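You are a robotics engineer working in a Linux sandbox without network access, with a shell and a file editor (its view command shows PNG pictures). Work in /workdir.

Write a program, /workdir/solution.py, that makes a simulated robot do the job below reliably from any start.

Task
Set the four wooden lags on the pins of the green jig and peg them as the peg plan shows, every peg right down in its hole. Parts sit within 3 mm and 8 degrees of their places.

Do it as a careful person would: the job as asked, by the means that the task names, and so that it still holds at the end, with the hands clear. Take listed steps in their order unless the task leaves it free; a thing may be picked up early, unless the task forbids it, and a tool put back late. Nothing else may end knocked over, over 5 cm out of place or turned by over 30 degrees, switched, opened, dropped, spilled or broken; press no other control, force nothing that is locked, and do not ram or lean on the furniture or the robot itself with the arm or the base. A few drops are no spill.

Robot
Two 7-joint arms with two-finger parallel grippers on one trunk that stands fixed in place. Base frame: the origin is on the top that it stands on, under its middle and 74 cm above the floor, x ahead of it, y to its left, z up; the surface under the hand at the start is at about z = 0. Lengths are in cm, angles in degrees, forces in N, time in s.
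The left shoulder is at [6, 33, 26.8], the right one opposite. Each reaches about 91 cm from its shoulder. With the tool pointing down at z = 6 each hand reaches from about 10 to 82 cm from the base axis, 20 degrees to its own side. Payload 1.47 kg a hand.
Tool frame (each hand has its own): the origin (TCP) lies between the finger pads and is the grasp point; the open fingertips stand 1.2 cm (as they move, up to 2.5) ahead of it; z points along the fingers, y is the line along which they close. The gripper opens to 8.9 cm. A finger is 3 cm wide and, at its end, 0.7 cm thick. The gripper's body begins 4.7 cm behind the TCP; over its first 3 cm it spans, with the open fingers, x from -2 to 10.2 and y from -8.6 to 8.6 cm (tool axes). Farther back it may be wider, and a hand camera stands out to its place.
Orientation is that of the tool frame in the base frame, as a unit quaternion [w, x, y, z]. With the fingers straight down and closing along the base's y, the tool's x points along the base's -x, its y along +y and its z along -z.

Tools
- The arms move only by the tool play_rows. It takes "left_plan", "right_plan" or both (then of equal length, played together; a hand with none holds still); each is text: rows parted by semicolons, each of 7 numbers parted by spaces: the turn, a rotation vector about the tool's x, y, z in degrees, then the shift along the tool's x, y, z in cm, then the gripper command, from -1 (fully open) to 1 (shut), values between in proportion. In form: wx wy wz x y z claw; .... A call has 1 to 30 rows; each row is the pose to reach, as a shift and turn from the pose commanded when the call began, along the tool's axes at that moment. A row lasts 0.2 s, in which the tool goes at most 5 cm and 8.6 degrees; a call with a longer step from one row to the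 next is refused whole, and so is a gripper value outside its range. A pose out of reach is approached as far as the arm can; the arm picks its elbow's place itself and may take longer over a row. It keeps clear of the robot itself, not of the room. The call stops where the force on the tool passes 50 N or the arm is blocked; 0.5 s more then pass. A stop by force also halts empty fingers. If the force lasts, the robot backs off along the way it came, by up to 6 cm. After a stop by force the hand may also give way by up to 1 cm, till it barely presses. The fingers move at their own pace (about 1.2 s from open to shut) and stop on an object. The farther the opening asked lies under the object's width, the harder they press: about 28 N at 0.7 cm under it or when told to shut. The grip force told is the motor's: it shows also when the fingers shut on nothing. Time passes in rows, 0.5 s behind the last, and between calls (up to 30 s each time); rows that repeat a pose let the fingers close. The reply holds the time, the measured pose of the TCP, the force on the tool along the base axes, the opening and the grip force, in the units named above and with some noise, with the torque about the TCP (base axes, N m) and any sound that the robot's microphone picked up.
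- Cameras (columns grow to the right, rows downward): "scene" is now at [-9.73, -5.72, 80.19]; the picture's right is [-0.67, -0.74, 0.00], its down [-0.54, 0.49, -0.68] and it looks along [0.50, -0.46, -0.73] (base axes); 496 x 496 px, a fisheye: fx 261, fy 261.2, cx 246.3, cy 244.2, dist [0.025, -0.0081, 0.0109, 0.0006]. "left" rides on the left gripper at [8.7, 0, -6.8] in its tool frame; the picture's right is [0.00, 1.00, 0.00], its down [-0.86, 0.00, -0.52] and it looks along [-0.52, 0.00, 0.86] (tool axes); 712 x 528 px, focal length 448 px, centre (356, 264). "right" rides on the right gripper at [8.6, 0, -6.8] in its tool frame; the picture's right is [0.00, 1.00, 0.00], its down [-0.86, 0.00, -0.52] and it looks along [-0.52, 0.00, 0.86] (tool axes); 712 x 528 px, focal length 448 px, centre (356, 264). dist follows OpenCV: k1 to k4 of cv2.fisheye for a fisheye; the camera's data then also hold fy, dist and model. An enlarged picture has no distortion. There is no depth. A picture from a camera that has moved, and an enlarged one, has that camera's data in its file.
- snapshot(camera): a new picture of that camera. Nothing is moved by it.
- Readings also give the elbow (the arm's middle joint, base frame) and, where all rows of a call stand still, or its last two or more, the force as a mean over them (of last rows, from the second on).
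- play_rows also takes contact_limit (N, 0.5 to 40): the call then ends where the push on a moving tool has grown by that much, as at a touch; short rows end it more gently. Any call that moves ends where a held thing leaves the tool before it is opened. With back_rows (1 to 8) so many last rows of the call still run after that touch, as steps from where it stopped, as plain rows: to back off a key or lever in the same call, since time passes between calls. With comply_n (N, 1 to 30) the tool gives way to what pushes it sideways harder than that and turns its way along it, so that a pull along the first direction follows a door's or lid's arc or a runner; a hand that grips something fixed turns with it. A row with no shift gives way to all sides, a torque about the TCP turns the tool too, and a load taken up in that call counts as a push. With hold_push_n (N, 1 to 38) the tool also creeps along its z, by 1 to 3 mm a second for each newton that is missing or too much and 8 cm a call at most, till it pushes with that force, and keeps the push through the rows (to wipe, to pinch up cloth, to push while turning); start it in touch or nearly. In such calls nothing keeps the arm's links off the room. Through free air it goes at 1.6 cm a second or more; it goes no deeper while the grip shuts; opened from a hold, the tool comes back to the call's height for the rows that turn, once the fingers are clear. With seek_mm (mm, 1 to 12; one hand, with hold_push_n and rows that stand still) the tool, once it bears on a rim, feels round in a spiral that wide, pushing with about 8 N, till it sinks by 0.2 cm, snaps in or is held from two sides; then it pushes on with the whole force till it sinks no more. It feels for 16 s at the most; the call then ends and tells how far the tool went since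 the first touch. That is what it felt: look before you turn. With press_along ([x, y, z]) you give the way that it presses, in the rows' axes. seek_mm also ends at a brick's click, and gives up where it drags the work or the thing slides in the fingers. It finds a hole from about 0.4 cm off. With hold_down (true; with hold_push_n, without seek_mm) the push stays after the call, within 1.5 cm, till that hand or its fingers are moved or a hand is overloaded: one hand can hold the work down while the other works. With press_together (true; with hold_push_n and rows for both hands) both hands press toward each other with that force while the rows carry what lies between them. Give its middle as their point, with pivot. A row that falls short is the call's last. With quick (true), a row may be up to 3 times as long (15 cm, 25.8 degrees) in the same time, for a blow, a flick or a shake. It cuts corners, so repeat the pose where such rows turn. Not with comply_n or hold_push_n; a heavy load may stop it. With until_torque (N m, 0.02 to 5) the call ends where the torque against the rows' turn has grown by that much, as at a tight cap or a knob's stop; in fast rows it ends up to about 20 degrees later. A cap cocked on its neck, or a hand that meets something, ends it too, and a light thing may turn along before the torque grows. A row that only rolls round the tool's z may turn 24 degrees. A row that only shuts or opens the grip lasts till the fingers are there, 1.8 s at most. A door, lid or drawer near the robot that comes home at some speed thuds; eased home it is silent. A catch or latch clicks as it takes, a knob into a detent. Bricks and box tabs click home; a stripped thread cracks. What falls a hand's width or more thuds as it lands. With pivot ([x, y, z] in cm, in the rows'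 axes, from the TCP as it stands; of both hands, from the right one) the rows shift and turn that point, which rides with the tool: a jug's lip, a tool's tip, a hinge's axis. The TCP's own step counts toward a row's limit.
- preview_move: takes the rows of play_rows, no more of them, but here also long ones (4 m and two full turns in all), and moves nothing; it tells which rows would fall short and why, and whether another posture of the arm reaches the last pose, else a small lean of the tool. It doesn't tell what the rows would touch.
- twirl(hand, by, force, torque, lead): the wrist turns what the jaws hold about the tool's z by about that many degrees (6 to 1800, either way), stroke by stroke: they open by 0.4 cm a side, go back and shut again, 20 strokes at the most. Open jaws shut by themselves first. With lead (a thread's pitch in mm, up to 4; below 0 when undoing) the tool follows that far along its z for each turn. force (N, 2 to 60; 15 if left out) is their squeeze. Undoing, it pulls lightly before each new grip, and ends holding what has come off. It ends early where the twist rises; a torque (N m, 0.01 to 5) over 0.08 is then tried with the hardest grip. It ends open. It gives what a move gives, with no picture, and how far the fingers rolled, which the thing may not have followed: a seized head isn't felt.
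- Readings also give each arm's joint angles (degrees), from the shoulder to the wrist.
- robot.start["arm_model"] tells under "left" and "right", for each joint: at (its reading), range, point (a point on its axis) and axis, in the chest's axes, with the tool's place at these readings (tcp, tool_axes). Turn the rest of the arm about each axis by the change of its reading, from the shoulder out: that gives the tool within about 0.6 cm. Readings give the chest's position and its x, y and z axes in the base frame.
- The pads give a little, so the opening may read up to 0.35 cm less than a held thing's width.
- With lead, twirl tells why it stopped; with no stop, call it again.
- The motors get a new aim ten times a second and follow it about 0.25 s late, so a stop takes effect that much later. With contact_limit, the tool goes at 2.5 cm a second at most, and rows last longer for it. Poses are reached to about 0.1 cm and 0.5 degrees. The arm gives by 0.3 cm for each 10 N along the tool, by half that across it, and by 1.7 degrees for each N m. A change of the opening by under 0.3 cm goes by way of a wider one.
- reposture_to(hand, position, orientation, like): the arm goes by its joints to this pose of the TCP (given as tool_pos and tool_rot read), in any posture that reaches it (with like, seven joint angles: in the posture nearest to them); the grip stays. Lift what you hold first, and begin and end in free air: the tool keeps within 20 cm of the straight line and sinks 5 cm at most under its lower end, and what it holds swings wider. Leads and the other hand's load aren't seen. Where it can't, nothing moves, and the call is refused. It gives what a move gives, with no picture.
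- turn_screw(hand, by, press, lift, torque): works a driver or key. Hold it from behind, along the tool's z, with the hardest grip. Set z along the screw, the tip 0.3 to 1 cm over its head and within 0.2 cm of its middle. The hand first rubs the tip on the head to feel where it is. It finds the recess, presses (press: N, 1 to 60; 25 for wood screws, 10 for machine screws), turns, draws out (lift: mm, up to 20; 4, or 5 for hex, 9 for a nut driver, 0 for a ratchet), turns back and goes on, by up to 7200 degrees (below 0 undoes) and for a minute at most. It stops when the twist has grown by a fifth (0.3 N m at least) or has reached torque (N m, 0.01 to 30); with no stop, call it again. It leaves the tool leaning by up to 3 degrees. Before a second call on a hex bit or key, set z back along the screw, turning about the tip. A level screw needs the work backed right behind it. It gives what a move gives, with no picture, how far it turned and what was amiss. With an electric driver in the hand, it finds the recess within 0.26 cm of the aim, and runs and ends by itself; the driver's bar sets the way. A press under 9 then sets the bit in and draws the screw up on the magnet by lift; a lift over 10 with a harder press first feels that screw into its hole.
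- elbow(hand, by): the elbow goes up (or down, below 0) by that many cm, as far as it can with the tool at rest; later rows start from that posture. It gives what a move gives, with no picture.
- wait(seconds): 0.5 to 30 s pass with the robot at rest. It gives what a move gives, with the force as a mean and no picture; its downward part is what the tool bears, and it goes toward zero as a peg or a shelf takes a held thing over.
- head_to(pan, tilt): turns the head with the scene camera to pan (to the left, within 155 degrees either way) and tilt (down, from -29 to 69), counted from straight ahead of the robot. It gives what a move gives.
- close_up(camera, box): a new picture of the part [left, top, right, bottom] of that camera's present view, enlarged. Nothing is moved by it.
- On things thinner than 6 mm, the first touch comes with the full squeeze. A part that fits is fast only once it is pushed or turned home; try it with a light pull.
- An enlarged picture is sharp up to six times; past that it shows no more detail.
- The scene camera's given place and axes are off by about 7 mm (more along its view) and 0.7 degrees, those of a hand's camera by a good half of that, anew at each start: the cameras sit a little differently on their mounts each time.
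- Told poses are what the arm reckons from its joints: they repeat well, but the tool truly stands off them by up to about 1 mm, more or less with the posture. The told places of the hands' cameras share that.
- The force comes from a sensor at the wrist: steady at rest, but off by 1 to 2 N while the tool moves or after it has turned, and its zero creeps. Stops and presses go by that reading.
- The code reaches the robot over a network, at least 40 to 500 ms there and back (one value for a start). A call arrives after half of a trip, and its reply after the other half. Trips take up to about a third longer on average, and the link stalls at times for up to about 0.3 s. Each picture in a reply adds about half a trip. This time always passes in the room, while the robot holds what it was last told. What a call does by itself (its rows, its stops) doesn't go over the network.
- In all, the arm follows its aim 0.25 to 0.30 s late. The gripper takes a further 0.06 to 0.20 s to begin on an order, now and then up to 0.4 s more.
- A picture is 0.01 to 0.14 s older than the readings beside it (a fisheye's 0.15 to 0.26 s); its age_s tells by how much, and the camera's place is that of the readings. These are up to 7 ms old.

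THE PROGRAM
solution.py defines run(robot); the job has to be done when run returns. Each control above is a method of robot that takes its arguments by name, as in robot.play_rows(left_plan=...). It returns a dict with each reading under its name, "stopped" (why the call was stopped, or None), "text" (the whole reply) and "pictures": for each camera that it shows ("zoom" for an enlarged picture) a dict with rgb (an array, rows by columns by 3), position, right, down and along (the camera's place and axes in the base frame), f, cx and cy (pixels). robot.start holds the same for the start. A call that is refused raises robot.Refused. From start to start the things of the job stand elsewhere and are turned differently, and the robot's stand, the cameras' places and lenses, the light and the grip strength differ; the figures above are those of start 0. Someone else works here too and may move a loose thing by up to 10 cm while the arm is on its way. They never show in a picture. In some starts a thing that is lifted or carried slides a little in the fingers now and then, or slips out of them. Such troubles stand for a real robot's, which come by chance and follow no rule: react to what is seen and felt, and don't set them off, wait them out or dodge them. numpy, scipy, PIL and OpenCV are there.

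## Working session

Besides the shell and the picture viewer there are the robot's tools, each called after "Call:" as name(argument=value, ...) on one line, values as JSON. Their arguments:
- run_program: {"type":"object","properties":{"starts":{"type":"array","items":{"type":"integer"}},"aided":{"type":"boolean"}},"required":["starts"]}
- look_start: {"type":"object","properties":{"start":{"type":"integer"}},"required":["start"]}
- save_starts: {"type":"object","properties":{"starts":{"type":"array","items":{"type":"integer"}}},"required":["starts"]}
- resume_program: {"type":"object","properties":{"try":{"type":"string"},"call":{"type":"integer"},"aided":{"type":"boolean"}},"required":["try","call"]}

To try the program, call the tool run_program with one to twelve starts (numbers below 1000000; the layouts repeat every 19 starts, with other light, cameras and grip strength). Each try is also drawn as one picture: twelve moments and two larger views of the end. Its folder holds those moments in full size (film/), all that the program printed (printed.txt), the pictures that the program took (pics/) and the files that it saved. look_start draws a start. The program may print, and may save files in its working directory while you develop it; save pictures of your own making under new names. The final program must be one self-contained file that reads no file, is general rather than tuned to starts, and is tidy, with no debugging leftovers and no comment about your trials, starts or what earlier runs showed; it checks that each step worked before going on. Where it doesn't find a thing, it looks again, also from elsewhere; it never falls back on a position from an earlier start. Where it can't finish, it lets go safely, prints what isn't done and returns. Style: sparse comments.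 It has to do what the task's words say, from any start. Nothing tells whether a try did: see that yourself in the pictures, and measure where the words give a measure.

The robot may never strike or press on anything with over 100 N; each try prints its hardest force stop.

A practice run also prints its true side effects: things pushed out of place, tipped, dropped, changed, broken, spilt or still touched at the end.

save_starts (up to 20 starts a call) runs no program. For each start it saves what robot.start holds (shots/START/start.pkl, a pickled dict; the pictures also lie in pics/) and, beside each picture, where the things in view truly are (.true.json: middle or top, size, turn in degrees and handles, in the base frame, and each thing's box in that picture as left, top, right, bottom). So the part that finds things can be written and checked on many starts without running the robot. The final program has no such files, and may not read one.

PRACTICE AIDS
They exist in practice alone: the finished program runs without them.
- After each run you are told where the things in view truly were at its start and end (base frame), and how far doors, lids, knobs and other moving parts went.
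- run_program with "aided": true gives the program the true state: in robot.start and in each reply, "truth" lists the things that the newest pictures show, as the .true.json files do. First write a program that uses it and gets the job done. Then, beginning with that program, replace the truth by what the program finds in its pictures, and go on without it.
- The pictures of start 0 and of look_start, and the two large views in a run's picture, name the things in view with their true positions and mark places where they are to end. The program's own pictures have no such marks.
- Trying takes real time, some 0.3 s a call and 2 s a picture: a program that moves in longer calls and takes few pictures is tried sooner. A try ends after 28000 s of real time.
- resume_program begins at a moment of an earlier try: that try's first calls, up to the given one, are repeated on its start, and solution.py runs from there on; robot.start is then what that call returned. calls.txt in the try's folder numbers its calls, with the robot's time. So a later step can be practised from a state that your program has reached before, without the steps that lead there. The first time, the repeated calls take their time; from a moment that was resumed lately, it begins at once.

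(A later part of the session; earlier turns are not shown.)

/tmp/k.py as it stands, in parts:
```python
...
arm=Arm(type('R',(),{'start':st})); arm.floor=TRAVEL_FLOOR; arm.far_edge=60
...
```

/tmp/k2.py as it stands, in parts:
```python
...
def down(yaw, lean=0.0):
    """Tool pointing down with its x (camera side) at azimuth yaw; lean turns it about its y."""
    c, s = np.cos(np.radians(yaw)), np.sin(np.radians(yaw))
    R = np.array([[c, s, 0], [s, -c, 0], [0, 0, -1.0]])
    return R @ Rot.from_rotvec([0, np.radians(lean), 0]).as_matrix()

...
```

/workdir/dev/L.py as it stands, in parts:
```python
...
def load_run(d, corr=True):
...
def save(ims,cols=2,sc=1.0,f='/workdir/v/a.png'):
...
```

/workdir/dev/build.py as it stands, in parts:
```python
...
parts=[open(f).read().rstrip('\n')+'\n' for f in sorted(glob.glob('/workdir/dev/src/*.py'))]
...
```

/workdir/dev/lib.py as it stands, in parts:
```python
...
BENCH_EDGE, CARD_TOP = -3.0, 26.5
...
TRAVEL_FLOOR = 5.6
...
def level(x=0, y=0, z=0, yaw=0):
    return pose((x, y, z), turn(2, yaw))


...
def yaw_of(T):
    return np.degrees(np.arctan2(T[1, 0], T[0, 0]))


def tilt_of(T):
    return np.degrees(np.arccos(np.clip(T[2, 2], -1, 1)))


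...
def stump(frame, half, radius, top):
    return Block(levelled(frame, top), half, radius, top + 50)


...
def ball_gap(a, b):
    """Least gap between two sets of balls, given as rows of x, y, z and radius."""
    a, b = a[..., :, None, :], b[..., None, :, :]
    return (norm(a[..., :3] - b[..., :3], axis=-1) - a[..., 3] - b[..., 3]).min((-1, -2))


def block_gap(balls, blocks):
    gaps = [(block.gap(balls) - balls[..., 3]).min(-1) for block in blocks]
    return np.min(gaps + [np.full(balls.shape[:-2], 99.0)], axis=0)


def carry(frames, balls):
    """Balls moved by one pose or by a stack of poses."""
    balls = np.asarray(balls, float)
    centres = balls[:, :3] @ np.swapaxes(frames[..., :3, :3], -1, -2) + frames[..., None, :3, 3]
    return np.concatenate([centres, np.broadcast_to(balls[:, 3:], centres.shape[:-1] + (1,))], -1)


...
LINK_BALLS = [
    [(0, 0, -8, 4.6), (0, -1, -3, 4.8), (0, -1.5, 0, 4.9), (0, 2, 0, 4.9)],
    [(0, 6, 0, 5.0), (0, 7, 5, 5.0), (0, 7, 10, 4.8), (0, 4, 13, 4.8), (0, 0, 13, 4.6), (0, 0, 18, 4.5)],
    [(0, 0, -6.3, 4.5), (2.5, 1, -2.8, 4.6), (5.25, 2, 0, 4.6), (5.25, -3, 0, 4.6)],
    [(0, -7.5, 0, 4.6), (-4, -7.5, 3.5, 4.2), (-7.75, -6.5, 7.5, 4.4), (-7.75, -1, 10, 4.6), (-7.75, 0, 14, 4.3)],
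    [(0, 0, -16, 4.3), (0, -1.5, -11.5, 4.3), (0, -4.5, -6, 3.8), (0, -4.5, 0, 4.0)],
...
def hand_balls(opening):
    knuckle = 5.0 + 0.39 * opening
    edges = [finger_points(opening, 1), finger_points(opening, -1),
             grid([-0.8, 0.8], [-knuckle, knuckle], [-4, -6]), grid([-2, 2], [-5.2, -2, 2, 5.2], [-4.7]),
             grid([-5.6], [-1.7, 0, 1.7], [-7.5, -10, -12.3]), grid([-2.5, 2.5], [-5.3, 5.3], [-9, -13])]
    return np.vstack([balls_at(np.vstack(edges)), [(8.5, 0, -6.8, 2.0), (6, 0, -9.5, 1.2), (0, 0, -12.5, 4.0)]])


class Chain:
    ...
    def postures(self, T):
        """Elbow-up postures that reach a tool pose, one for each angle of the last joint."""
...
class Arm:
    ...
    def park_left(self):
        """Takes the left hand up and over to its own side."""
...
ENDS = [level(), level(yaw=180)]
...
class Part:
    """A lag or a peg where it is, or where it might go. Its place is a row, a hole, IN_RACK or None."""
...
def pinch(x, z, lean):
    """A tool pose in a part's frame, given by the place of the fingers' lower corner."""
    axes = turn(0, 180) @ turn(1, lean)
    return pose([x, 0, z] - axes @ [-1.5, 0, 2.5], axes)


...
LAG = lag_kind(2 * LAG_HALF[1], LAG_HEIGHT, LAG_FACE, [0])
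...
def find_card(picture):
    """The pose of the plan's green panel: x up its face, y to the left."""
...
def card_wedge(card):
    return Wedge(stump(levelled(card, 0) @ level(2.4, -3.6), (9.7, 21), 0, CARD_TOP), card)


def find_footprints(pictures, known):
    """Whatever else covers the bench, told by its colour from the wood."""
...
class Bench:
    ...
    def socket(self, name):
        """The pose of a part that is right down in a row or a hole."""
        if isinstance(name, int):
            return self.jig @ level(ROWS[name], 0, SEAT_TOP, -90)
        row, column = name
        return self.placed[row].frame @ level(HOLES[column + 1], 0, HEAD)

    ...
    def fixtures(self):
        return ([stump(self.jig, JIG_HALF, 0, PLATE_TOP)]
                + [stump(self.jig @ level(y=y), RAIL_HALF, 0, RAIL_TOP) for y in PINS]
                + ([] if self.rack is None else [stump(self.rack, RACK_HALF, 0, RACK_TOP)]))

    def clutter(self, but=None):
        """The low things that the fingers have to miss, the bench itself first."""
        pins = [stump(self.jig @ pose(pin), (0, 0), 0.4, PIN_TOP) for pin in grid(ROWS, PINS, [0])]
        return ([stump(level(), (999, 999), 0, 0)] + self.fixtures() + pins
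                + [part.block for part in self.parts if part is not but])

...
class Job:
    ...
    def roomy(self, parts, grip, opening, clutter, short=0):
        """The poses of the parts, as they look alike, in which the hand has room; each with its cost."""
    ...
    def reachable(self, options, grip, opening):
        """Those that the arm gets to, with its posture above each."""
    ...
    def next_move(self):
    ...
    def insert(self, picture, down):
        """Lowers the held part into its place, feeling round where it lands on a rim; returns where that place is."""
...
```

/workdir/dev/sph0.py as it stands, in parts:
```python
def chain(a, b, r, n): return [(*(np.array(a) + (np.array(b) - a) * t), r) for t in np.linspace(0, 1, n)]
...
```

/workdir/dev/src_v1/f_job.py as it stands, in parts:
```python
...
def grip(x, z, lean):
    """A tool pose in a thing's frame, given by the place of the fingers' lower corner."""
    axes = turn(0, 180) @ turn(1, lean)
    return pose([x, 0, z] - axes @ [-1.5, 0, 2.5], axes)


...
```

```bash
cd /workdir; cat dev/src/h_job.py
```

```text
# The job

Reach = namedtuple('Reach', 'cost part frame joints')
Move = namedtuple('Move', 'cost grip up down')
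NO_MOVE = Move(np.inf, None, None, None)
MOST_STEPS, MOST_SEARCHES, MOST_UNDOINGS, MOST_SETBACKS_IN_A_ROW = 90, 3, 14, 12


def cheapest(options):
    return min(options, key=lambda option: option.cost)


def load_of(kind, hold):
    """A held part as balls in the tool frame, with room for it to swing a little."""
    balls = carry(inv(hold), kind.balls)
    balls[:, 3] += 0.12 * np.maximum(norm(balls[:, :3], axis=1) - 5, 0)
    return balls


class Job:
    def __init__(self, robot):
        self.arm = Arm(robot)
        self.eye = Eye(robot, self.arm)
        self.bench = Bench(self.arm, self.eye)
        self.held = self.grip = None
        self.failures, self.undoings = [], 0

    # Choosing the next move

    def sockets(self, part):
        """The open places on the jig that want such a part, the most cramped first."""
        bench = self.bench
        names = [name for name, kind in bench.wanted.items() if kind is part.kind and name not in bench.placed]
        if not part.is_lag and not bench.all_seated:
            return []
        goals = [Part(part.kind, bench.socket(name), name) for name in names]
        return sorted(goals, key=lambda goal: distance(goal.frame, self.arm.column.frame))

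    def rack_holes(self, part):
        return [] if part.is_lag else [Part(part.kind, frame, IN_RACK, 4) for frame in self.bench.rack_sockets()]

    def clearings(self, part):
        """Free places on the bench from which a part will be easy to take again."""
        arm, bench = self.arm, self.bench
        spots = [bench.around(radius, bearing) for radius in (28, 33, 38, 43) for bearing in range(-60, 71, 10)]
        frames = np.array([level(*spot, yaw) @ rest for spot in spots for yaw in range(0, 360, 30)
                           for rest in part.kind.rests])
        room = block_gap(carry(frames, part.kind.balls), bench.clutter(part)[1:] + arm.tall_things + [bench.others])
        costs = np.maximum(7 - room, 0) + norm(frames[:, :3, 3] - bench.jig[:3, 3], axis=1) / 10
        goals = [Part(part.kind, frames[k], None, costs[k]) for k in np.argsort(costs)[:72] if room[k] > 1.5]
        for goal in goals:
            if tilt_of(goal.frame) > 80:
                righting = next(grip for grip in part.kind.grips if grip.short)
                goal.cost += 2 * arm.best_posture(goal.frame @ righting.hold, righting.opening)[0] - 4
        return [goal for goal in goals if np.isfinite(goal.cost)]

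    def digging(self, peg):
        """A peg that can't be had beside a lag is freed by taking that lag off, after its pegs."""
        bench = self.bench
        rows = [[part for part in bench.pegs if isinstance(part.place, tuple) and part.place[0] == lag.place] + [lag]
                for lag in bench.lags if lag.place is not None and lag.block.beside(peg.middle) < 2.5]
        for *pegs, lag in sorted(rows, key=lambda parts: len(parts) + 2 * (parts[-1].place == 0)):
            for part in pegs or [lag]:
                yield [part], self.rack_holes(part) or self.clearings(part)

    def chores(self):
        """Parts that could be moved and where to, the most pressing first."""
        bench = self.bench
        spare = [part for part in bench.parts if bench.wanted.get(part.place) is not part.kind]
        spare.sort(key=lambda part: (part.place == IN_RACK, -round(part.top), distance(part.frame, bench.jig)))
        lags, pegs = [part for part in spare if lies_flat(part)], [part for part in spare if not part.is_lag]
        for part in spare:
            if part not in lags and (part.is_lag or bench.fixtures()[0].beside(part.middle) < 0):
                yield [part], self.sockets(part) + self.rack_holes(part)
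                yield [part], self.clearings(part)
                if not part.is_lag and self.undoings < MOST_UNDOINGS:
                    yield from self.digging(part)
        for seat in self.sockets(lags[0]) if lags else []:
            yield lags, [seat]
        for lag in lags:
            yield [lag], self.clearings(lag)
        holes = {hole.place: hole for peg in pegs for hole in self.sockets(peg)}
        for hole in sorted(holes.values(), key=lambda hole: distance(hole.frame, self.arm.column.frame)):
            yield from (([peg], self.sockets(peg) if peg.place is None else [hole])
                        for peg in pegs if peg.kind is hole.kind)
        for peg in (peg for peg in pegs if peg.place != IN_RACK):
            yield [peg], self.rack_holes(peg)
            yield [peg], self.clearings(peg)

    def roomy(self, parts, grip, opening, clutter, short=0):
        """The poses of the parts, as they look alike, in which the hand has room; each with its cost."""
        owners = [part for part in parts for _ in part.kind.turns]
        frames = np.reshape([part.frame @ spin for part in parts for spin in part.kind.turns], (-1, 4, 4))
        frames, hand = frames @ level(z=short), hand_balls(opening)
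        tools = frames @ grip.hold
        index = np.flatnonzero((tools[:, 2, 2] < -0.4) & (abs(tools[:, 2, 1]) < 0.75))
        index = index[block_gap(carry(tools[index], hand), clutter) > 0.05]
        tools = tools[index]
        room = np.min([block_gap(carry(backed(tools, height), hand), clutter) for height in (0.25, 1.2, 2.5)], axis=0)
        aside = block_gap(carry(tools, hand), [self.bench.others])
        costs = 8 * np.maximum(0.35 - room, 0) + 5 * np.clip(0.5 - aside, 0, 2) + 5 * self.times_failed(tools)
        return sorted((Reach(cost + owners[k].cost, owners[k], frames[k], None)
                       for k, cost in zip(index[room > 0.05], costs[room > 0.05])), key=lambda reach: reach.cost)

    def times_failed(self, tools):
        marks = balls_at(4 * np.eye(3))
        return sum(abs(carry(failure, marks) - carry(tools, marks)).max((1, 2)) < 1.5 for failure in self.failures)

    def reachable(self, options, grip, opening):
        """Those that the arm gets to, with its posture above each."""
        arm, found = self.arm, []
        for option in options[:400]:
            tool = option.frame @ grip.hold
            cost, joints = arm.best_posture(tool, opening)
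            if joints is not None:
                above = arm.over(tool, opening, load_of(option.part.kind, grip.hold))
                _, joints = arm.best_posture(above, opening, joints)
            if joints is not None:
                found.append(option._replace(cost=option.cost + cost, joints=joints))
            if len(found) == 40:
                break
        return found

    def grips(self, part, goals, clutter):
        """The usual grips; then, for a stray peg that is only to be laid elsewhere, any that the room allows."""
        yield from part.kind.grips
        if not part.is_lag and part.place is None and any(goal.place is None for goal in goals):
            near = [block for block in clutter if block.gap(part.middle) < 6]
            ways = [turn(2, yaw_of(self.bench.jig) + swing) @ turn(0, 180) @ turn(1, lean)
                    for swing in range(0, 360, 15) for lean in np.arange(-60, 61, 7.5)]
            grips = [makeshift_grip(part, axes, near) for axes in ways
                     if self.arm.best_posture(pose(part.middle, axes) @ level(z=-2), 4)[1] is not None]
            yield from sorted(filter(None, grips), key=lambda grip: grip.cost)[:30]

    def plan(self, part, goals, best):
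        """The cheapest way to bring a part to one of the goals, unless the best so far is cheaper."""
        clutter = self.bench.clutter(part) + self.arm.tall_things
        loose = [other.block for other in self.bench.parts if other.place is None and other is not part]
        goals = [goal for goal in goals
                 if all(block_gap(carry(raised(goal.frame, z), part.kind.balls), loose) > 0.05 for z in range(4))]
        for grip in self.grips(part, goals, clutter):
            if grip.cost + 1.5 > best.cost:
                break
            ups = self.roomy([part], grip, grip.opening, clutter)
            downs = ups and self.roomy(goals, grip, grip.release, clutter, grip.short)
            ups = downs and self.reachable(ups, grip, grip.opening)
            for up, down in itertools.product(ups, ups and self.reachable(downs, grip, grip.release)):
                swing = abs(up.joints - down.joints).max() / 120 + abs(up.joints - self.arm.joints).max() / 240
                best = cheapest([best, Move(grip.cost + up.cost + down.cost + swing, grip, up, down)])
        return best

    def next_move(self):
        for parts, goals in self.chores():
            best = NO_MOVE
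            for part in parts if goals else []:
                best = self.plan(part, goals, best)
            if best is not NO_MOVE:
                return best
        return None

    # Handling

    def hover(self, tool, like):
        arm = self.arm
        for _ in range(3):
            _, joints = arm.best_posture(arm.over(tool, arm.opening, arm.load), arm.opening, like)
            if joints is None:
                break
            try:
                arm.travel(joints)
            except NoWay:
                continue
            return self.eye.snap()
        raise NoWay('the hand cannot get over the place')

    def sight(self, picture, part, frame):
        """Where exactly a part lies that is expected at this pose."""
        if part.is_lag:
            seen, share = fit([picture], part.kind.model, frame, reach=0.5)
        elif part.place is None:
            seen, share = likeliest_peg([self.bench.peg_edges(picture, part)], shifted(frame, squares(0.3, 0.03)))
            share *= 3
        else:
            seen, share = fit([picture], PEG_HEAD, best_shift([picture], PEG_HEAD, frame, 0.5, 0.05).frame, SLID, 0.12)
        note('sight', share, seen[:3, 3] - frame[:3, 3])
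        if share < (0.65 if part.kind is LAG else 0.3) or distance(seen, frame) > 0.7:
            raise Setback(f'the {part.kind.name} is not where it was')
        return seen

    def take(self, up, grip):
        arm, part = self.arm, up.part
        arm.set_opening(grip.opening)
        self.failures.append(up.frame @ grip.hold)
        picture = self.hover(up.frame @ grip.hold, up.joints)
        frame = up.frame if grip.slack else self.sight(picture, part, up.frame)
        tool = frame @ grip.hold
        arm.glide(backed(tool, max(arm.aim[2, 3] - tool[2, 3] - 0.5, 0)))
        if arm.feel(tool, 8) > 0.25:
            raise Setback('the fingers met something on their way down')
        if grip.slack:
            arm.feel(backed(tool, -0.7), 4)
            note('pressed', arm.measured()[:3, 3] - tool[:3, 3], arm.reading['right_wrist_force'])
        if part.is_lag:
            self.sight(self.eye.snap(), part, frame)
        arm.set_opening(0)
        note('gripped', arm.opening, arm.reading['right_finger_force'], arm.reading['right_wrist_force'])
        if not -0.4 - grip.slack < arm.opening - grip.width < 0.25 + grip.slack:
            raise Setback(f'the fingers did not close on the {part.kind.name}')
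        self.bench.parts.remove(part)
        self.undoings += self.bench.wanted.get(part.place) is part.kind
        self.held, self.grip, arm.load = part, grip, load_of(part.kind, grip.hold)
        if part.is_lag and not lies_flat(part):
            self.lift_gently(2.2)
        self.bench.mind_heights()
        arm.rise()
        self.failures.pop()

    def lift_gently(self, height):
        if self.arm.feel(raised(self.arm.aim, height), 18) > 0.5:
            self.arm.release(self.grip.release)
            raise Setback(f'the {self.held.kind.name} is caught')

    def check_hold(self, picture):
        """Measures how a lag sits in the fingers, since it may have slid, and lifts it clear if it has swung."""
        if self.held.kind is LAG and (frame := held_lag(picture, self.grip.hold)) is not None:
            note('held', untwist(self.grip.hold @ inv(picture.tool) @ frame))
            self.grip = self.grip._replace(hold=inv(frame) @ picture.tool)
            self.arm.load = load_of(LAG, self.grip.hold)
            if tilt_of(frame) > 3:
                self.arm.rise()

    def line_up(self, picture, down, clearance):
        """Brings the held part just over its place, as the picture shows both; returns how far off that place is."""
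        arm, (model, mark, free) = self.arm, self.bench.landmark(down.part.place)
        self.check_hold(picture)
        seen = fit([picture], model, mark, free, 0.25)
        note('mark', seen.share, untwist(inv(mark) @ seen.frame)[[0, 1, 5]])
        error = seen.frame @ inv(mark) if seen.share > 0.3 else np.eye(4)
        tool = error @ down.frame @ self.grip.hold
        if (arm.best_posture(tool, arm.opening, arm.joints)[1] is None
                or block_gap(carry(tool, hand_balls(arm.opening)), self.bench.clutter()) < -0.1):
            raise NoWay(f'the {self.held.kind.name} sits too far askew in the fingers')
        arm.glide(raised(tool, max(arm.aim[2, 3] - tool[2, 3], clearance)), raised(tool, clearance))
        return error

    def insert(self, picture, down):
        """Lowers the held part into its place, feeling round where it lands on a rim; returns where that place is."""
        arm = self.arm
        clearance, slack = (2.3, 0.25) if self.held.is_lag else (SHANK + 0.7, 0.85 - self.grip.short)
        for _ in range(3):
            error = self.line_up(picture, down, clearance)
            if self.held.is_lag:
                error = self.line_up(self.eye.snap(), down, clearance)
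            tool = error @ down.frame @ self.grip.hold
            arm.feel(raised(tool, -0.8), 6)
            note('down', arm.measured()[2, 3] - tool[2, 3], arm.reading['right_wrist_force'])
            for tries_left in (2, 1, 0):
                if arm.measured()[2, 3] - tool[2, 3] < slack:
                    return error @ down.part.frame
                if not (tries_left and arm.feel_round(14, 0.4)):
                    break
                note('seek', arm.measured()[:3, 3] - tool[:3, 3])
            self.lift_gently(1)
            arm.rise()
            picture = self.eye.snap()
        raise Setback(f'the {self.held.kind.name} does not go into its place')

    def put(self, down):
        """Brings the held part to a goal; tells whether it is then known to be there."""
        arm, goal = self.arm, down.part
        self.failures.append(down.frame @ self.grip.hold)
        aside = level() if goal.is_lag or goal.place is None else level(-1)
        picture = self.hover(down.frame @ aside @ self.grip.hold, down.joints)
        if goal.place is None:
            self.check_hold(picture)
            tool = down.frame @ self.grip.hold
            arm.glide(arm.over(tool, arm.opening, arm.load), backed(tool, 2))
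            self.let_go(backed(tool, -1))
            self.failures.pop()
            self.bench.parts.append(goal)
            return False
        frame = self.insert(picture, down)
        self.failures.pop()
        arm.release(self.grip.release)
        arm.glide(raised(arm.aim, max(5 * goal.is_lag, arm.over(arm.aim, arm.opening)[2, 3] - arm.aim[2, 3])))
        picture = self.eye.snap()
        part = lag_on([picture], frame, goal.place) if goal.is_lag else peg_in([picture], frame, goal.place)
        if part is None:
            raise Setback(f'the {goal.kind.name} does not seem to be in its place')
        self.bench.parts.append(part)
        return True

    def let_go(self, toward):
        self.arm.feel(toward, 5)
        self.arm.release(self.grip.release)
        self.arm.rise()

    def recover(self):
        """Sets aside what is still held, then withdraws."""
        if len(self.arm.load):
            with contextlib.suppress(Setback):
                self.check_hold(self.eye.snap())
                self.arm.rise()
                downs = self.roomy(self.clearings(self.held), self.grip, self.grip.release, self.bench.clutter()[1:])
                if downs := self.reachable(downs, self.grip, self.grip.release):
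                    self.put(cheapest(downs))
        self.withdraw()

    def withdraw(self):
        """Lowers anything held till it rests, lets go and takes the hand up."""
        arm = self.arm
        if len(arm.load):
            self.let_go(raised(arm.aim, -arm.aim[2, 3]))
        if arm.claw == 1 and arm.opening > 0.3:
            arm.release(arm.opening + 0.6)
        arm.floor = max(arm.floor, TRAVEL_FLOOR + 3)
        arm.rise()

    def work(self):
        """Moves one part after another, and looks afresh when in doubt and before it stops."""
        bench, sure, searches, setbacks = self.bench, False, 0, 0
        for _ in range(MOST_STEPS):
            try:
                if not sure:
                    bench.take_stock()
                if move := self.next_move():
                    note('MOVE', move.up.part.kind.name, move.up.part.middle, '->', move.down.part.place, move.down.part.middle, 'cost', move.cost, 'grip', move.grip.cost, move.grip.hold[:3, 3], move.down.joints.round())
                    self.take(move.up, move.grip)
                    sure, setbacks = self.put(move.down), 0
                    continue
                searches += not sure
                if not sure and (not bench.undone() or searches == MOST_SEARCHES):
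                    return
                bench.dismissed, bench.unfound, bench.thorough = [], 0, searches == MOST_SEARCHES - 1
            except (Setback, self.arm.robot.Refused) as setback:
                note('SETBACK', setback)
                print(f'Setback: {setback}.')
                with contextlib.suppress(Setback, self.arm.robot.Refused):
                    self.recover()
                setbacks += 1
                if setbacks == MOST_SETBACKS_IN_A_ROW:
                    return
            sure = False


def run(robot):
    job = Job(robot)
    try:
        job.arm.park_left()
        job.work()
    except Exception as error:
        note('ERROR', __import__('traceback').format_exc())
        print(f'Stopped by {error!r}.')
        with contextlib.suppress(Setback, robot.Refused):
            job.withdraw()
    undone = [f'lag {name + 1}' if isinstance(name, int) else f'hole {name[1] + 1} of lag {name[0] + 1}'
              for name in job.bench.undone()]
    if len(job.bench.wanted) == len(ROWS):
        undone.append('all the pegging')
    print(f"Not done: {', '.join(undone)}." if undone else 'All lags are on their pins and pegged as the plan shows.')
```

```bash
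cd /workdir; ls runs/027_start155 runs/027_start155/pics | head -80; cat runs/027_start155/printed.txt; sed -n 55,100p runs/027_start155/calls.txt | cut -c1-260
```

```text
runs/027_start155:
calls.txt
film
film.png
pics
printed.txt
solution.py

runs/027_start155/pics:
000_left.json
000_left.png
000_right.json
000_right.png
000_scene.json
000_scene.png
004_right.json
004_right.png
006_right.json
006_right.png
008_right.json
008_right.png
011_right.json
011_right.png
014_right.json
014_right.png
016_right.json
016_right.png
019_right.json
019_right.png
021_right.json
021_right.png
024_right.json
024_right.png
029_right.json
029_right.png
033_right.json
033_right.png
038_right.json
038_right.png
040_right.json
040_right.png
046_right.json
046_right.png
050_right.json
050_right.png
054_right.json
054_right.png
059_right.json
059_right.png
061_right.json
061_right.png
067_right.json
067_right.png
072_right.json
072_right.png
076_right.json
076_right.png
082_right.json
082_right.png
084_right.json
084_right.png
090_right.json
090_right.png
094_right.json
094_right.png
101_right.json
101_right.png
103_right.json
103_right.png
105_right.json
105_right.png
108_right.json
108_right.png
110_right.json
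110_right.png
112_right.json
112_right.png
115_right.json
115_right.png
118_right.json
Setback: the fingers met something on their way down.
Not done: lag 4, hole 1 of lag 1, hole 2 of lag 1, hole 5 of lag 1, hole 7 of lag 1, hole 2 of lag 2, hole 3 of lag 2, hole 6 of lag 2, hole 3 of lag 3, hole 4 of lag 3, hole 5 of lag 3, hole 1 of lag 4, hole 4 of lag 4, hole 6 of lag 4.
55 96.2 s play_rows
56 102.5 s reposture_to
57 104.3 s reposture_to
58 104.4 s snapshot
59 105.3 s play_rows
60 108.6 s play_rows
61 108.7 s snapshot
62 110.3 s play_rows
63 112.2 s play_rows
64 114.2 s reposture_to
65 116.2 s reposture_to
66 116.3 s snapshot
67 117.7 s play_rows
68 117.8 s snapshot
69 119.0 s play_rows
70 121.8 s play_rows
71 123.5 s play_rows
72 124.7 s play_rows
73 124.9 s snapshot
74 126.4 s play_rows
75 130.3 s reposture_to
76 130.5 s snapshot
77 131.4 s play_rows
78 134.7 s play_rows
79 136.7 s play_rows
80 140.4 s reposture_to
81 142.1 s play_rows
82 142.2 s snapshot
83 144.1 s reposture_to
84 144.2 s snapshot
85 146.6 s reposture_to
86 146.7 s snapshot
87 149.1 s reposture_to
88 149.2 s snapshot
89 151.4 s reposture_to
90 151.5 s snapshot
91 155.3 s reposture_to
92 155.5 s snapshot
93 157.2 s reposture_to
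94 157.4 s snapshot
95 176.0 s reposture_to
96 176.1 s snapshot
97 178.3 s reposture_to
98 178.4 s snapshot
99 180.9 s reposture_to
100 181.1 s snapshot
```

```bash
cd /workdir; cat dev/L.py; cat dev/build.py; cat dev/ed.py; ls dev
```

```text
import sys, glob, pickle, types
sys.path.insert(0,'/workdir/dev')
from lib import *
import lib
from PIL import Image
np.set_printoptions(precision=3, suppress=True, linewidth=190)
class FakeEye: pass
def load_run(d, corr=True):
    if not d.startswith('/'): d='/workdir/runs/'+d
    L=pickle.load(open(d+'/log.pkl','rb'))
    rob=types.SimpleNamespace(start=L['start'])
    arm=Arm(rob); eye=Eye(rob,arm)
    files=sorted(f for f in glob.glob(d+'/pics/*.png') if not f.split('/')[-1].startswith('000_'))
    files.sort(key=lambda f:int(f.split('/')[-1].split('_')[0]))
    last=L['start']
    for e in L['log']:
        if 'right_tool_pos' in e.get('out',{}): last=e['out']
        e['last']=last
    es=[e for e in L['log'] if 'shot' in e]
    if corr and es: eye.correction=es[-1]['correction']
    class Pics:
        def __len__(s): return len(es)
        def __getitem__(s,k):
            e=es[k-1]; shot=dict(e['shot']); shot['rgb']=np.array(Image.open(files[k-1]).convert('RGB'))
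            p=Picture(eye,shot,e['last']); p.truth=e['out'].get('truth'); return p
    return types.SimpleNamespace(P=Pics(),arm=arm,eye=eye,log=L['log'],start=L['start'],files=files,n=len(es))
def load_old(run,names):
    import u
    s=pickle.load(open(f"/workdir/shots/{run.split('start')[1]}/start.pkl",'rb')); rob=types.SimpleNamespace(start=s)
    eye=Eye(rob,Arm(rob)); out=[]
    for n in names.split():
        p=u.load(f'/workdir/runs/{run}/{n}.pkl'); out.append(Picture(eye,p,p['last']))
    return eye,out
def save(ims,cols=2,sc=1.0,f='/workdir/v/a.png'):
    ims=[np.clip(i,0,255).astype(np.uint8) for i in ims]
    ims=[np.dstack([i]*3) if i.ndim==2 else i for i in ims]
    h=max(i.shape[0] for i in ims); w=max(i.shape[1] for i in ims)
    ims=[np.pad(i,((0,h-i.shape[0]),(0,w-i.shape[1]),(0,0))) for i in ims]
    while len(ims)%cols: ims.append(ims[0]*0)
    M=np.vstack([np.hstack(ims[i:i+cols]) for i in range(0,len(ims),cols)])
    if sc!=1: M=cv2.resize(M,None,fx=sc,fy=sc,interpolation=cv2.INTER_AREA if sc<1 else cv2.INTER_CUBIC)
    Image.fromarray(M).save(f)
def dots(im,uv,col=(255,0,255),r=1):
    for x,y in np.asarray(uv).reshape(-1,2):
        if abs(x)<5000 and abs(y)<5000: cv2.circle(im,(int(round(x*16)),int(round(y*16))),int(r*16),col,-1,cv2.LINE_AA,4)
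    return im
def u8(p): return np.ascontiguousarray(p.rgb.astype(np.uint8))
"""python3 dev/build.py [final] [extra files...]: lines holding only a note(...) call are dropped from the final build"""
import sys, glob, re
args=sys.argv[1:]
final='final' in args
extra=[a for a in args if a!='final']
parts=[open(f).read().rstrip('\n')+'\n' for f in sorted(glob.glob('/workdir/dev/src/*.py'))]
s='\n\n'.join(parts)
open('/workdir/dev/lib.py','w').write(s+'\n\ndef note(*a):\n    if VERBOSE: print(*a)\nVERBOSE=False\n')
if final:
    s=''.join(l for l in s.splitlines(True) if not re.match(r'\s*note\(',l))
else:
    s+=''.join('\n\n'+open(f).read() for f in extra)+open('/workdir/dev/hook.py').read()
open('/workdir/solution.py','w').write(s)
compile(s,'solution.py','exec')
print(len(s.splitlines()),'lines')
import re
def sub(f,a,b,n=1):
    p='/workdir/dev/src/'+f; s=open(p).read()
    assert s.count(a)>=1,(f,a)
    assert n is None or s.count(a)==n,(f,a,s.count(a))
    open(p,'w').write(s.replace(a,b))
def between(f,a,z,b):
    p='/workdir/dev/src/'+f; s=open(p).read()
    assert s.count(a)==1,(f,a,s.count(a))
    i=s.index(a); j=s.index(z,i) if z else len(s)
    open(p,'w').write(s[:i]+b+s[j:])
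L.py
ba.py
base0.py
build.py
calls.py
drawarm.py
drawarm2.py
ed.py
ev.sh
ev2.sh
ex.py
ex_016_start0.pkl
ex_016_start1.pkl
ex_016_start2.pkl
ex_016_start5.pkl
final_027.py
hook.py
inj.sh
jigfit.py
kin0.py
lib.py
margins.py
p_ch2.py
p_channel.py
p_drop.py
p_inject.py
p_seek.py
p_survey.py
p_thorough.py
probe_common.py
replay.py
show.py
slips.py
sol_016.py
sol_018.py
sph0.py
src
src_v1
src_v2
src_v3
src_v4
src_v5
sum.py
t_a.py
t_b.py
t_c.py
t_cal.py
t_cal2.py
t_card.py
t_ch.py
t_col.py
t_d.py
t_e.py
t_find.py
t_lags.py
t_mc.py
t_mg.py
t_mk.py
t_peg2.py
t_pegs.py
t_plan.py
t_rack.py
t_sock.py
track.py
u.py
```

```bash
cd /workdir; cat > /tmp/m.py <<'E'
import sys; sys.path.insert(0,'/workdir/dev')
from L import *
d=sys.argv[1]
ims=[]
for k in sys.argv[2:]:
    f=glob.glob(f'/workdir/runs/{d}/pics/{k}*.png')[0]
    im=np.array(Image.open(f).convert('RGB')); cv2.putText(im,k,(5,25),0,.8,(255,255,0),2); ims.append(im)
save(ims,3,.8)
E
python3 /tmp/m.py 027_start155 000_scene 008 076 082 090 094
```

```text
(no output)
```

View /workdir/v/a.png

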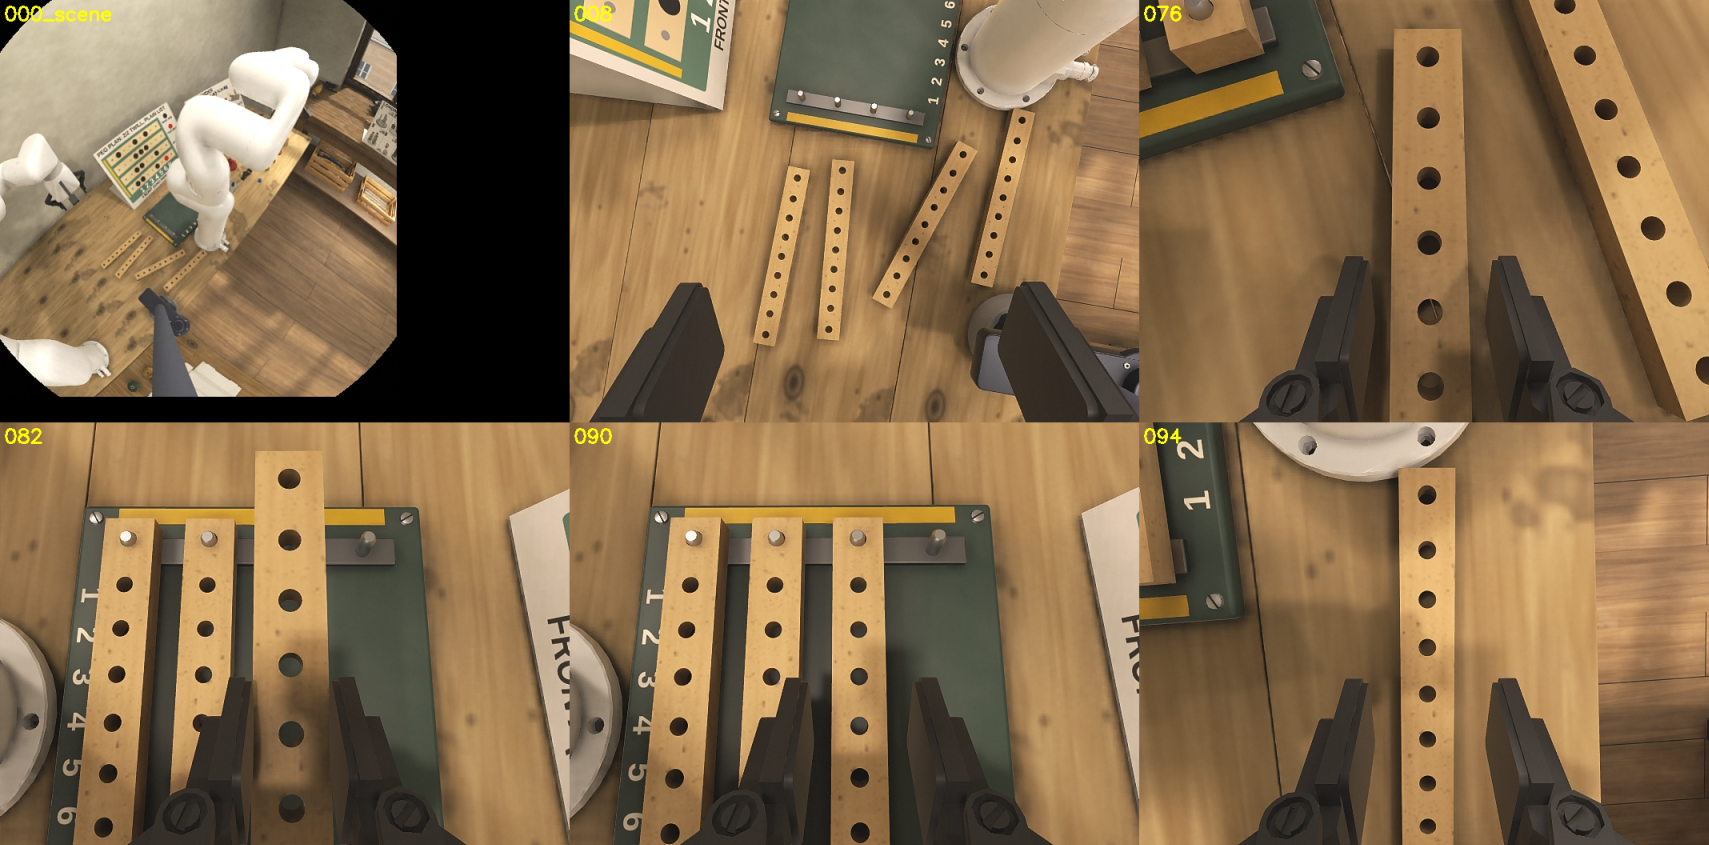

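```bash
cd /workdir; python3 /tmp/m.py 027_start155 105 108 110 112 115 118; cat runs/027_start155/pics/094_right.json; ls runs/027_start155/film
```

```text
{"position": [3.6, -20.91, 18.86], "right": [-0.9975, 0.0708, -0.0015], "down": [0.0702, 0.9919, 0.1057], "along": [0.0089, 0.1054, -0.9944], "f": 447.9, "cx": 356.0, "cy": 264.0, "age_s": 0.024}00_0s.png
01_16s.png
02_37s.png
03_58s.png
04_69s.png
05_86s.png
06_103s.png
07_123s.png
08_140s.png
09_157s.png
10_215s.png
11_235s.png
```

View /workdir/v/a.png

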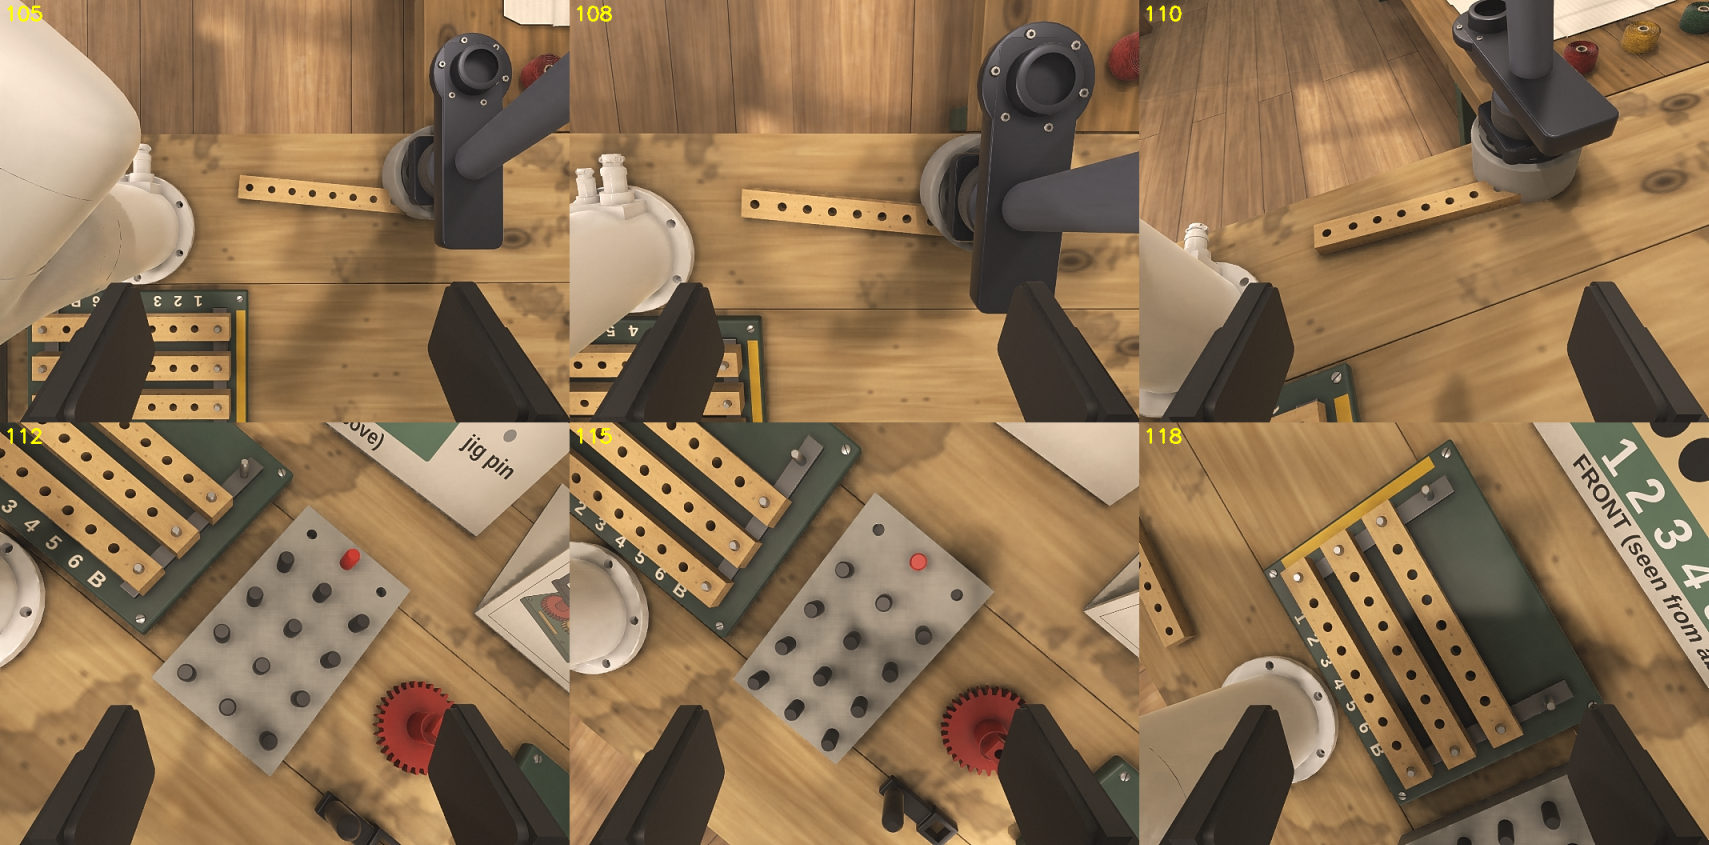

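```bash
cd /workdir; cat dev/t_plan.py; cat dev/t_mc.py; cat dev/hook.py; ls shots
```

```text
import os; os.environ['OMP_NUM_THREADS']=os.environ['OPENBLAS_NUM_THREADS']='1'
import sys,glob,re,time; sys.path.insert(0,'dev')
from L import *
from multiprocessing import Pool
RUNS={0:'010',1:'010',**{k:'012' for k in range(2,12)},12:'013',13:'013',14:'013',16:'013',15:'014',17:'014',18:'014'}
def setup(s):
    f=f'/tmp/bench{s}.pkl'
    R=load_run(f'{RUNS[s]}_start{s}',corr=False)
    job=Job(R.arm.robot); job.eye=job.bench.eye=R.eye; b=job.bench; arm=job.arm
    arm.robot.play_rows=lambda **k: R.log[0]['out']; arm.park_left()
    it=iter(range(1,R.n+1)); R.eye.look=lambda *a,**k: R.P[next(it)]
    pics=b.get_bearings()
    for p in pics[::-1]:
        for g in lags_by_holes(p):
            if lies_flat(g) and not any(same_lag(p,l,g) for l in b.lags): b.parts.append(g)
    for k,fr in enumerate(b.rack_sockets()):
        if k not in (12,14): b.parts.append(Part(RED_PEG if k==13 else BLACK_PEG,fr,IN_RACK))
    return job
def play(job,n=24):
    b=job.bench; out=''
    for _ in range(n):
        t0=time.process_time(); m=job.next_move(); dt=time.process_time()-t0
        if m is None: break
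        out+=f" {str(m.down.part.place).replace(' ','')}:{m.cost:.0f}g{m.grip.cost:.0f}"+(f'[{dt:.0f}s]' if dt>1.5 else '')
        b.parts.remove(m.up.part); b.parts.append(Part(m.up.part.kind if m.up.part.kind is not LAG_ON_EDGE else LAG,m.down.part.frame if m.up.part.kind is not LAG_ON_EDGE else levelled(m.down.part.frame,1.4),m.down.part.place))
    return out+f' undone {b.undone()}'
def one(s):
    job=setup(s); return f'{s} jy{job.bench.jig[1,3]:.0f} lags{len(job.bench.lags)}'+play(job)
if __name__=='__main__':
    with Pool(2) as P:
        for s in P.imap(one,[int(a) for a in sys.argv[1:]] or range(19)): print(s,flush=True)
from t_plan import *
def state(s,npegs=6):
    job=setup(s); b=job.bench
    b.parts=[p for p in b.parts if not p.is_lag]
    for r in range(4): b.parts.append(Part(LAG,b.socket(r),r))
    play(job,npegs); return job
def feasible(job,peg):
    cl=job.bench.clutter(peg)+job.arm.tall_things
    for g in job.grips(peg,[peg],cl):
        ups=job.roomy([peg],g,g.opening,cl)
        if ups and job.reachable(ups,g,g.opening): return 99 if g.slack else g.cost
    if hasattr(job,'plan_push') and job.plan_push(peg) is not None: return 99
    return None
def mc(s):
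    job=state(s); b=job.bench; rng=np.random.default_rng(s); out=[]; cl=b.clutter()
    while len(out)<220:
        x,y=rng.uniform(-15,15),rng.uniform(-31,16)
        for z in (0,PLATE_TOP,RACK_TOP,SEAT_TOP):
            f=b.jig@level(x,y,z,rng.uniform(0,360))@level(1.3)@LYING
            balls=carry(f,BLACK_PEG.balls)
            if block_gap(balls,cl+job.arm.stands)>-0.02 and block_gap(balls[1:2],cl)<0.02 and (z or block_gap(balls,cl[1:])<2.5):
                p=Part(BLACK_PEG,f); out.append((f,feasible(job,p))); break
    return [(k.frame,k.half,k.radius) for k in cl[1:]+job.arm.stands[:2]],out
def draw(cl,out):
    im=np.full((1000,640,3),255,np.uint8); y0=cl[0][0][1,3]+18
    px=lambda q:np.int32(np.c_[(q[:,0]-6)*19,(y0-q[:,1])*19])
    for f,h,r in cl:
        cv2.polylines(im,[px(place(f,disc(r,0) if r else slab(h,[0])[[0,1,3,2,0]]))],True,(0,0,0),1,cv2.LINE_AA)
    for f,c in out:
        q=px(place(f,[[0,0,0],[0,0,-3.3]])); col=(255,0,0) if c is None else (0,170,0) if c<9 else (0,190,190) if c<11 else (0,0,255) if c<90 else (255,160,0)
        cv2.polylines(im,[q],False,col,2 if c is None else 1,cv2.LINE_AA); dots(im,q[:1],col,3)
    print(np.mean([c is None for _,c in out])); return im
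if __name__=='__main__':
    with Pool(2) as P: save([draw(*r) for r in P.map(mc,[int(a) for a in sys.argv[1:]])])


# ---- development hooks (not part of the final file) ----
import pickle as _pickle, time as _time, traceback as _tb
_run = run


class _Logged:
    def __init__(self, robot):
        self._r, self.start, self.Refused = robot, robot.start, robot.Refused
        self.last, self.n, self.log, self.pics = robot.start, 0, [], 0

    def __getattr__(self, name):
        f = getattr(self._r, name)

        def call(**kw):
            self.n += 1
            try:
                o = f(**kw)
            except self.Refused as e:
                self.log.append(dict(n=self.n, name=name, kw=kw, refused=str(e)))
                note('REFUSED', name, str(e)[:150])
                raise
            if 'right_tool_pos' in o:
                self.last = o
            e = dict(n=self.n, name=name, kw=kw, out={k: v for k, v in o.items() if k != 'pictures'})
            if o.get('pictures'):
                self.pics += 1
                p = list(o['pictures'].values())[0]
                e['shot'] = {k: v for k, v in p.items() if k != 'rgb'}
                e['pic'] = self.pics
                e['opening'] = self.last['right_opening']
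                e['correction'] = _EYE[0].correction.copy() if _EYE else np.eye(4)
            self.log.append(e)
            return o
        return call


_EYE, _ROB = [], []
_eye_init = Eye.__init__


def _init(self, *a):
    _eye_init(self, *a)
    _EYE.append(self)


Eye.__init__ = _init


def note(*a):
    r = _ROB[0]
    with np.printoptions(precision=2, suppress=True, linewidth=200):
        with open('notes.txt', 'a') as f:
            print(f"[{r.last.get('time', 0):.0f}s c{r.n} p{r.pics}]", *[f'{x:.2f}' if isinstance(x, float) else x for x in a], file=f)


def run(robot):
    r = _Logged(robot)
    _ROB.append(r)
    try:
        _run(r)
    except Exception:
        note(_tb.format_exc())
        print(_tb.format_exc()[-900:])
    finally:
        start = {k: v for k, v in robot.start.items() if k != 'pictures'}
        start['pictures'] = {c: {k: v for k, v in p.items() if k != 'rgb'} for c, p in robot.start.get('pictures', {}).items()}
        _pickle.dump(dict(start=start, log=r.log), open('log.pkl', 'wb'))
        note('END cpu', _time.process_time())
0
1
10
11
12
13
14
15
16
17
18
19
2
3
4
5
6
7
8
9
```

```bash
cd /workdir; cat > dev/t_lagmap.py <<'E'
import os; os.environ['OMP_NUM_THREADS']=os.environ['OPENBLAS_NUM_THREADS']='1'
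import sys,glob,re,time; sys.path.insert(0,'/workdir/dev')
from L import *
from multiprocessing import Pool
def setup(d,seated=3):
    R=load_run(d); N=open('/workdir/runs/'+d+'/notes.txt').read()
    job=Job(R.arm.robot); b=job.bench; arm=job.arm; job.eye=b.eye=R.eye
    arm.robot.play_rows=lambda **k: R.log[0]['out']; arm.park_left()
    m=re.search(r'calibrated (\S+) \[(.*?)\] (\S+)',N); jig=b.jig=level(*map(float,m[2].split()),0,float(m[3]))
    card=find_card(R.P[int(re.search(r' p(\d+)\] card',N)[1])]); 
    beyond_rack = [stump(jig @ level(0, -72), (40, 30), 0, 18), stump(jig @ level(25, -62), (15, 30), 0, CARD_TOP)]
    arm.tall_things = [card_wedge(card)] + beyond_rack
    arm.floor, arm.far_edge = TRAVEL_FLOOR, card[0, 3] + 5
    b.rack=jig@level(-2,-21.5); b.survey=[R.P[k] for k in (1,2,3)]
    b.others=find_footprints(b.survey, b.fixtures() + arm.stands + arm.tall_things[:1])
    for r in range(seated): b.parts.append(Part(LAG,b.socket(r),r))
    return job
if __name__=='__main__':
    job=setup('026_start136'); b=job.bench; arm=job.arm
    for fr in (level(4.1,-16.2,1.4,-94),level(2.3,-10.9,1.4,-96)):
        lag=Part(LAG,fr); b.parts.append(lag); cl=b.clutter(lag)+arm.tall_things
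        t=time.time(); m=job.next_move(); print(time.time()-t, m and (m.cost,m.grip.cost,m.grip.hold[:3,3],m.down.part.place,m.up.joints))
        for g in LAG.grips:
            if g.opening<3.5: continue
            ups=job.roomy([lag],g,g.opening,cl); r=job.reachable(ups,g,g.opening)
            if r: print(g.cost,g.hold[:3,3],round(tilt_of(g.hold)),[(round(u.cost,1),round(yaw_of(u.frame))) for u in r])
        b.parts.pop()
E
python3 dev/build.py; python3 dev/t_lagmap.py
```

```text
1948 lines
0.4083065986633301 (np.float64(4.454614604815799), 0.0, array([-0.097,  0.   ,  1.7  ]), 3, array([ 128.557,  -33.206,  -38.313,  163.495,  -15.125,   69.847, -158.   ]))
0.0 [-0.097  0.     1.7  ] 155 [(np.float64(2.0), -94)]
0.65 [0.547 0.    1.557] 168 [(np.float64(3.7), -94)]
1.4 [1.903 0.    1.7  ] 155 [(np.float64(1.0), -94)]
1.9 [1.395 0.    1.708] 145 [(np.float64(2.8), -94)]
2.05 [-1.453  0.     1.557] 168 [(np.float64(1.5), -94)]
2.4499999999999997 [3.403 0.    1.7  ] 155 [(np.float64(3.8), -94)]
2.9499999999999997 [2.895 0.    1.708] 145 [(np.float64(1.2), -94)]
3.0999999999999996 [-2.953  0.     1.557] 168 [(np.float64(2.8), -94)]
3.6999999999999997 [-2.4  0.   1.3] 180 [(np.float64(5.3), -94)]
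4.35 [4.895 0.    1.708] 145 [(np.float64(2.8), -94)]
4.4 [-3.4  0.   1.3] 180 [(np.float64(3.6), -94)]
4.699999999999999 [4.542 0.    1.662] 138 [(np.float64(3.1), -94)]
5.1 [-4.4  0.   1.3] 180 [(np.float64(3.6), -94)]
12.914900541305542 None
```

```bash
cd /workdir; cat > /tmp/l1.py <<'E'
import sys; sys.path.insert(0,'/workdir/dev')
from t_lagmap import *
job=setup('026_start136'); b=job.bench; arm=job.arm
def parts(self,joints,opening):
    frames = self.chain.frames(joints)
    links = [carry(frame, balls) for frame, balls in zip(frames, LINK_BALLS)]
    hand = carry(frames[-1], hand_balls(opening))
    inner, limbs = np.concatenate(links[:2], 1), np.concatenate(links[1:], 1)
    outer = np.concatenate([links[4][:, 2:], links[5], hand], 1)
    whole = np.concatenate([limbs, hand], 1)
    return np.array([block_gap(outer, self.stands), ball_gap(outer, inner), ball_gap(limbs, self.fixed_balls),ball_gap(hand, self.fixed_balls)]).T
fr=level(2.3,-10.9,1.4,-96)
for e in ENDS:
  for lean in (-35,-25,-12,0,12,25,35,42,50):
    s=f'{yaw_of(e):4.0f} {lean:4d} '
    for x in (-9,-7,-5,-3,-1,1,3,5,7,9):
        q=arm.chain.postures(fr@e@pinch(x-.4,-1.2,lean))
        if not len(q): s+='   --    '; continue
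        P=parts(arm,q,3.9); k=P.min(1).argmax(); s+=f'{P[k].min():5.1f}/{P[k].argmin()}  '
    print(s)
E
python3 /tmp/l1.py
```

```text
   0  -35    --       --       --       --       --       --       --       --       --       --    
   0  -25    --       --       --       --       --       --       --       --       --       --    
   0  -12  -2.9/3   -1.6/3    0.3/3    1.8/0     --       --       --       --       --       --    
   0    0  -3.3/3   -2.6/3   -1.9/3    0.1/3    1.7/0    1.5/0     --       --       --       --    
   0   12  -3.8/3   -2.1/3   -2.3/3   -1.7/3   -0.1/3    1.7/0    1.5/0    1.2/0    1.0/0    0.8/0  
   0   25  -4.2/3   -2.7/3   -2.9/3   -2.3/3   -2.7/3   -0.9/3    0.6/3    1.4/0    1.2/0    1.0/0  
   0   35  -4.5/3   -2.7/3   -3.5/3   -4.0/3   -3.4/3   -2.8/3   -1.7/3    0.3/3    1.1/2    1.1/0  
   0   42  -4.3/3   -3.1/3   -3.2/3   -4.6/3   -4.9/3   -3.9/3   -2.2/3   -0.6/2    0.1/2    0.1/2  
   0   50  -4.0/3   -3.5/3   -2.3/3   -4.2/3   -5.9/3   -5.9/3   -4.2/3   -3.1/2   -2.3/2   -1.0/2  
 180  -35   0.5/2   -1.0/3   -2.4/3   -3.1/3   -4.4/3   -5.6/3   -5.1/3   -3.5/3   -3.5/3   -3.8/3  
 180  -25   1.2/0   -0.1/3   -1.4/3   -2.3/3   -2.4/3   -3.3/3   -4.1/3   -3.9/3   -3.6/3   -4.1/3  
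 180  -12   1.0/0    1.3/0    0.0/3   -1.6/3   -2.5/3   -3.8/3   -3.0/3   -2.6/3   -3.9/3   -4.4/3  
 180    0    --       --       --     -1.0/3   -3.0/3   -4.7/3   -3.6/3   -2.1/3   -3.5/3   -3.9/3  
 180   12    --       --       --       --       --     -2.5/3   -3.9/3   -3.3/3   -3.1/3   -3.6/3  
 180   25    --       --       --       --       --       --       --       --       --       --    
 180   35    --       --       --       --       --       --       --       --       --       --    
 180   42    --       --       --       --       --       --       --       --       --       --    
 180   50    --       --       --       --       --       --       --       --       --       --    
```

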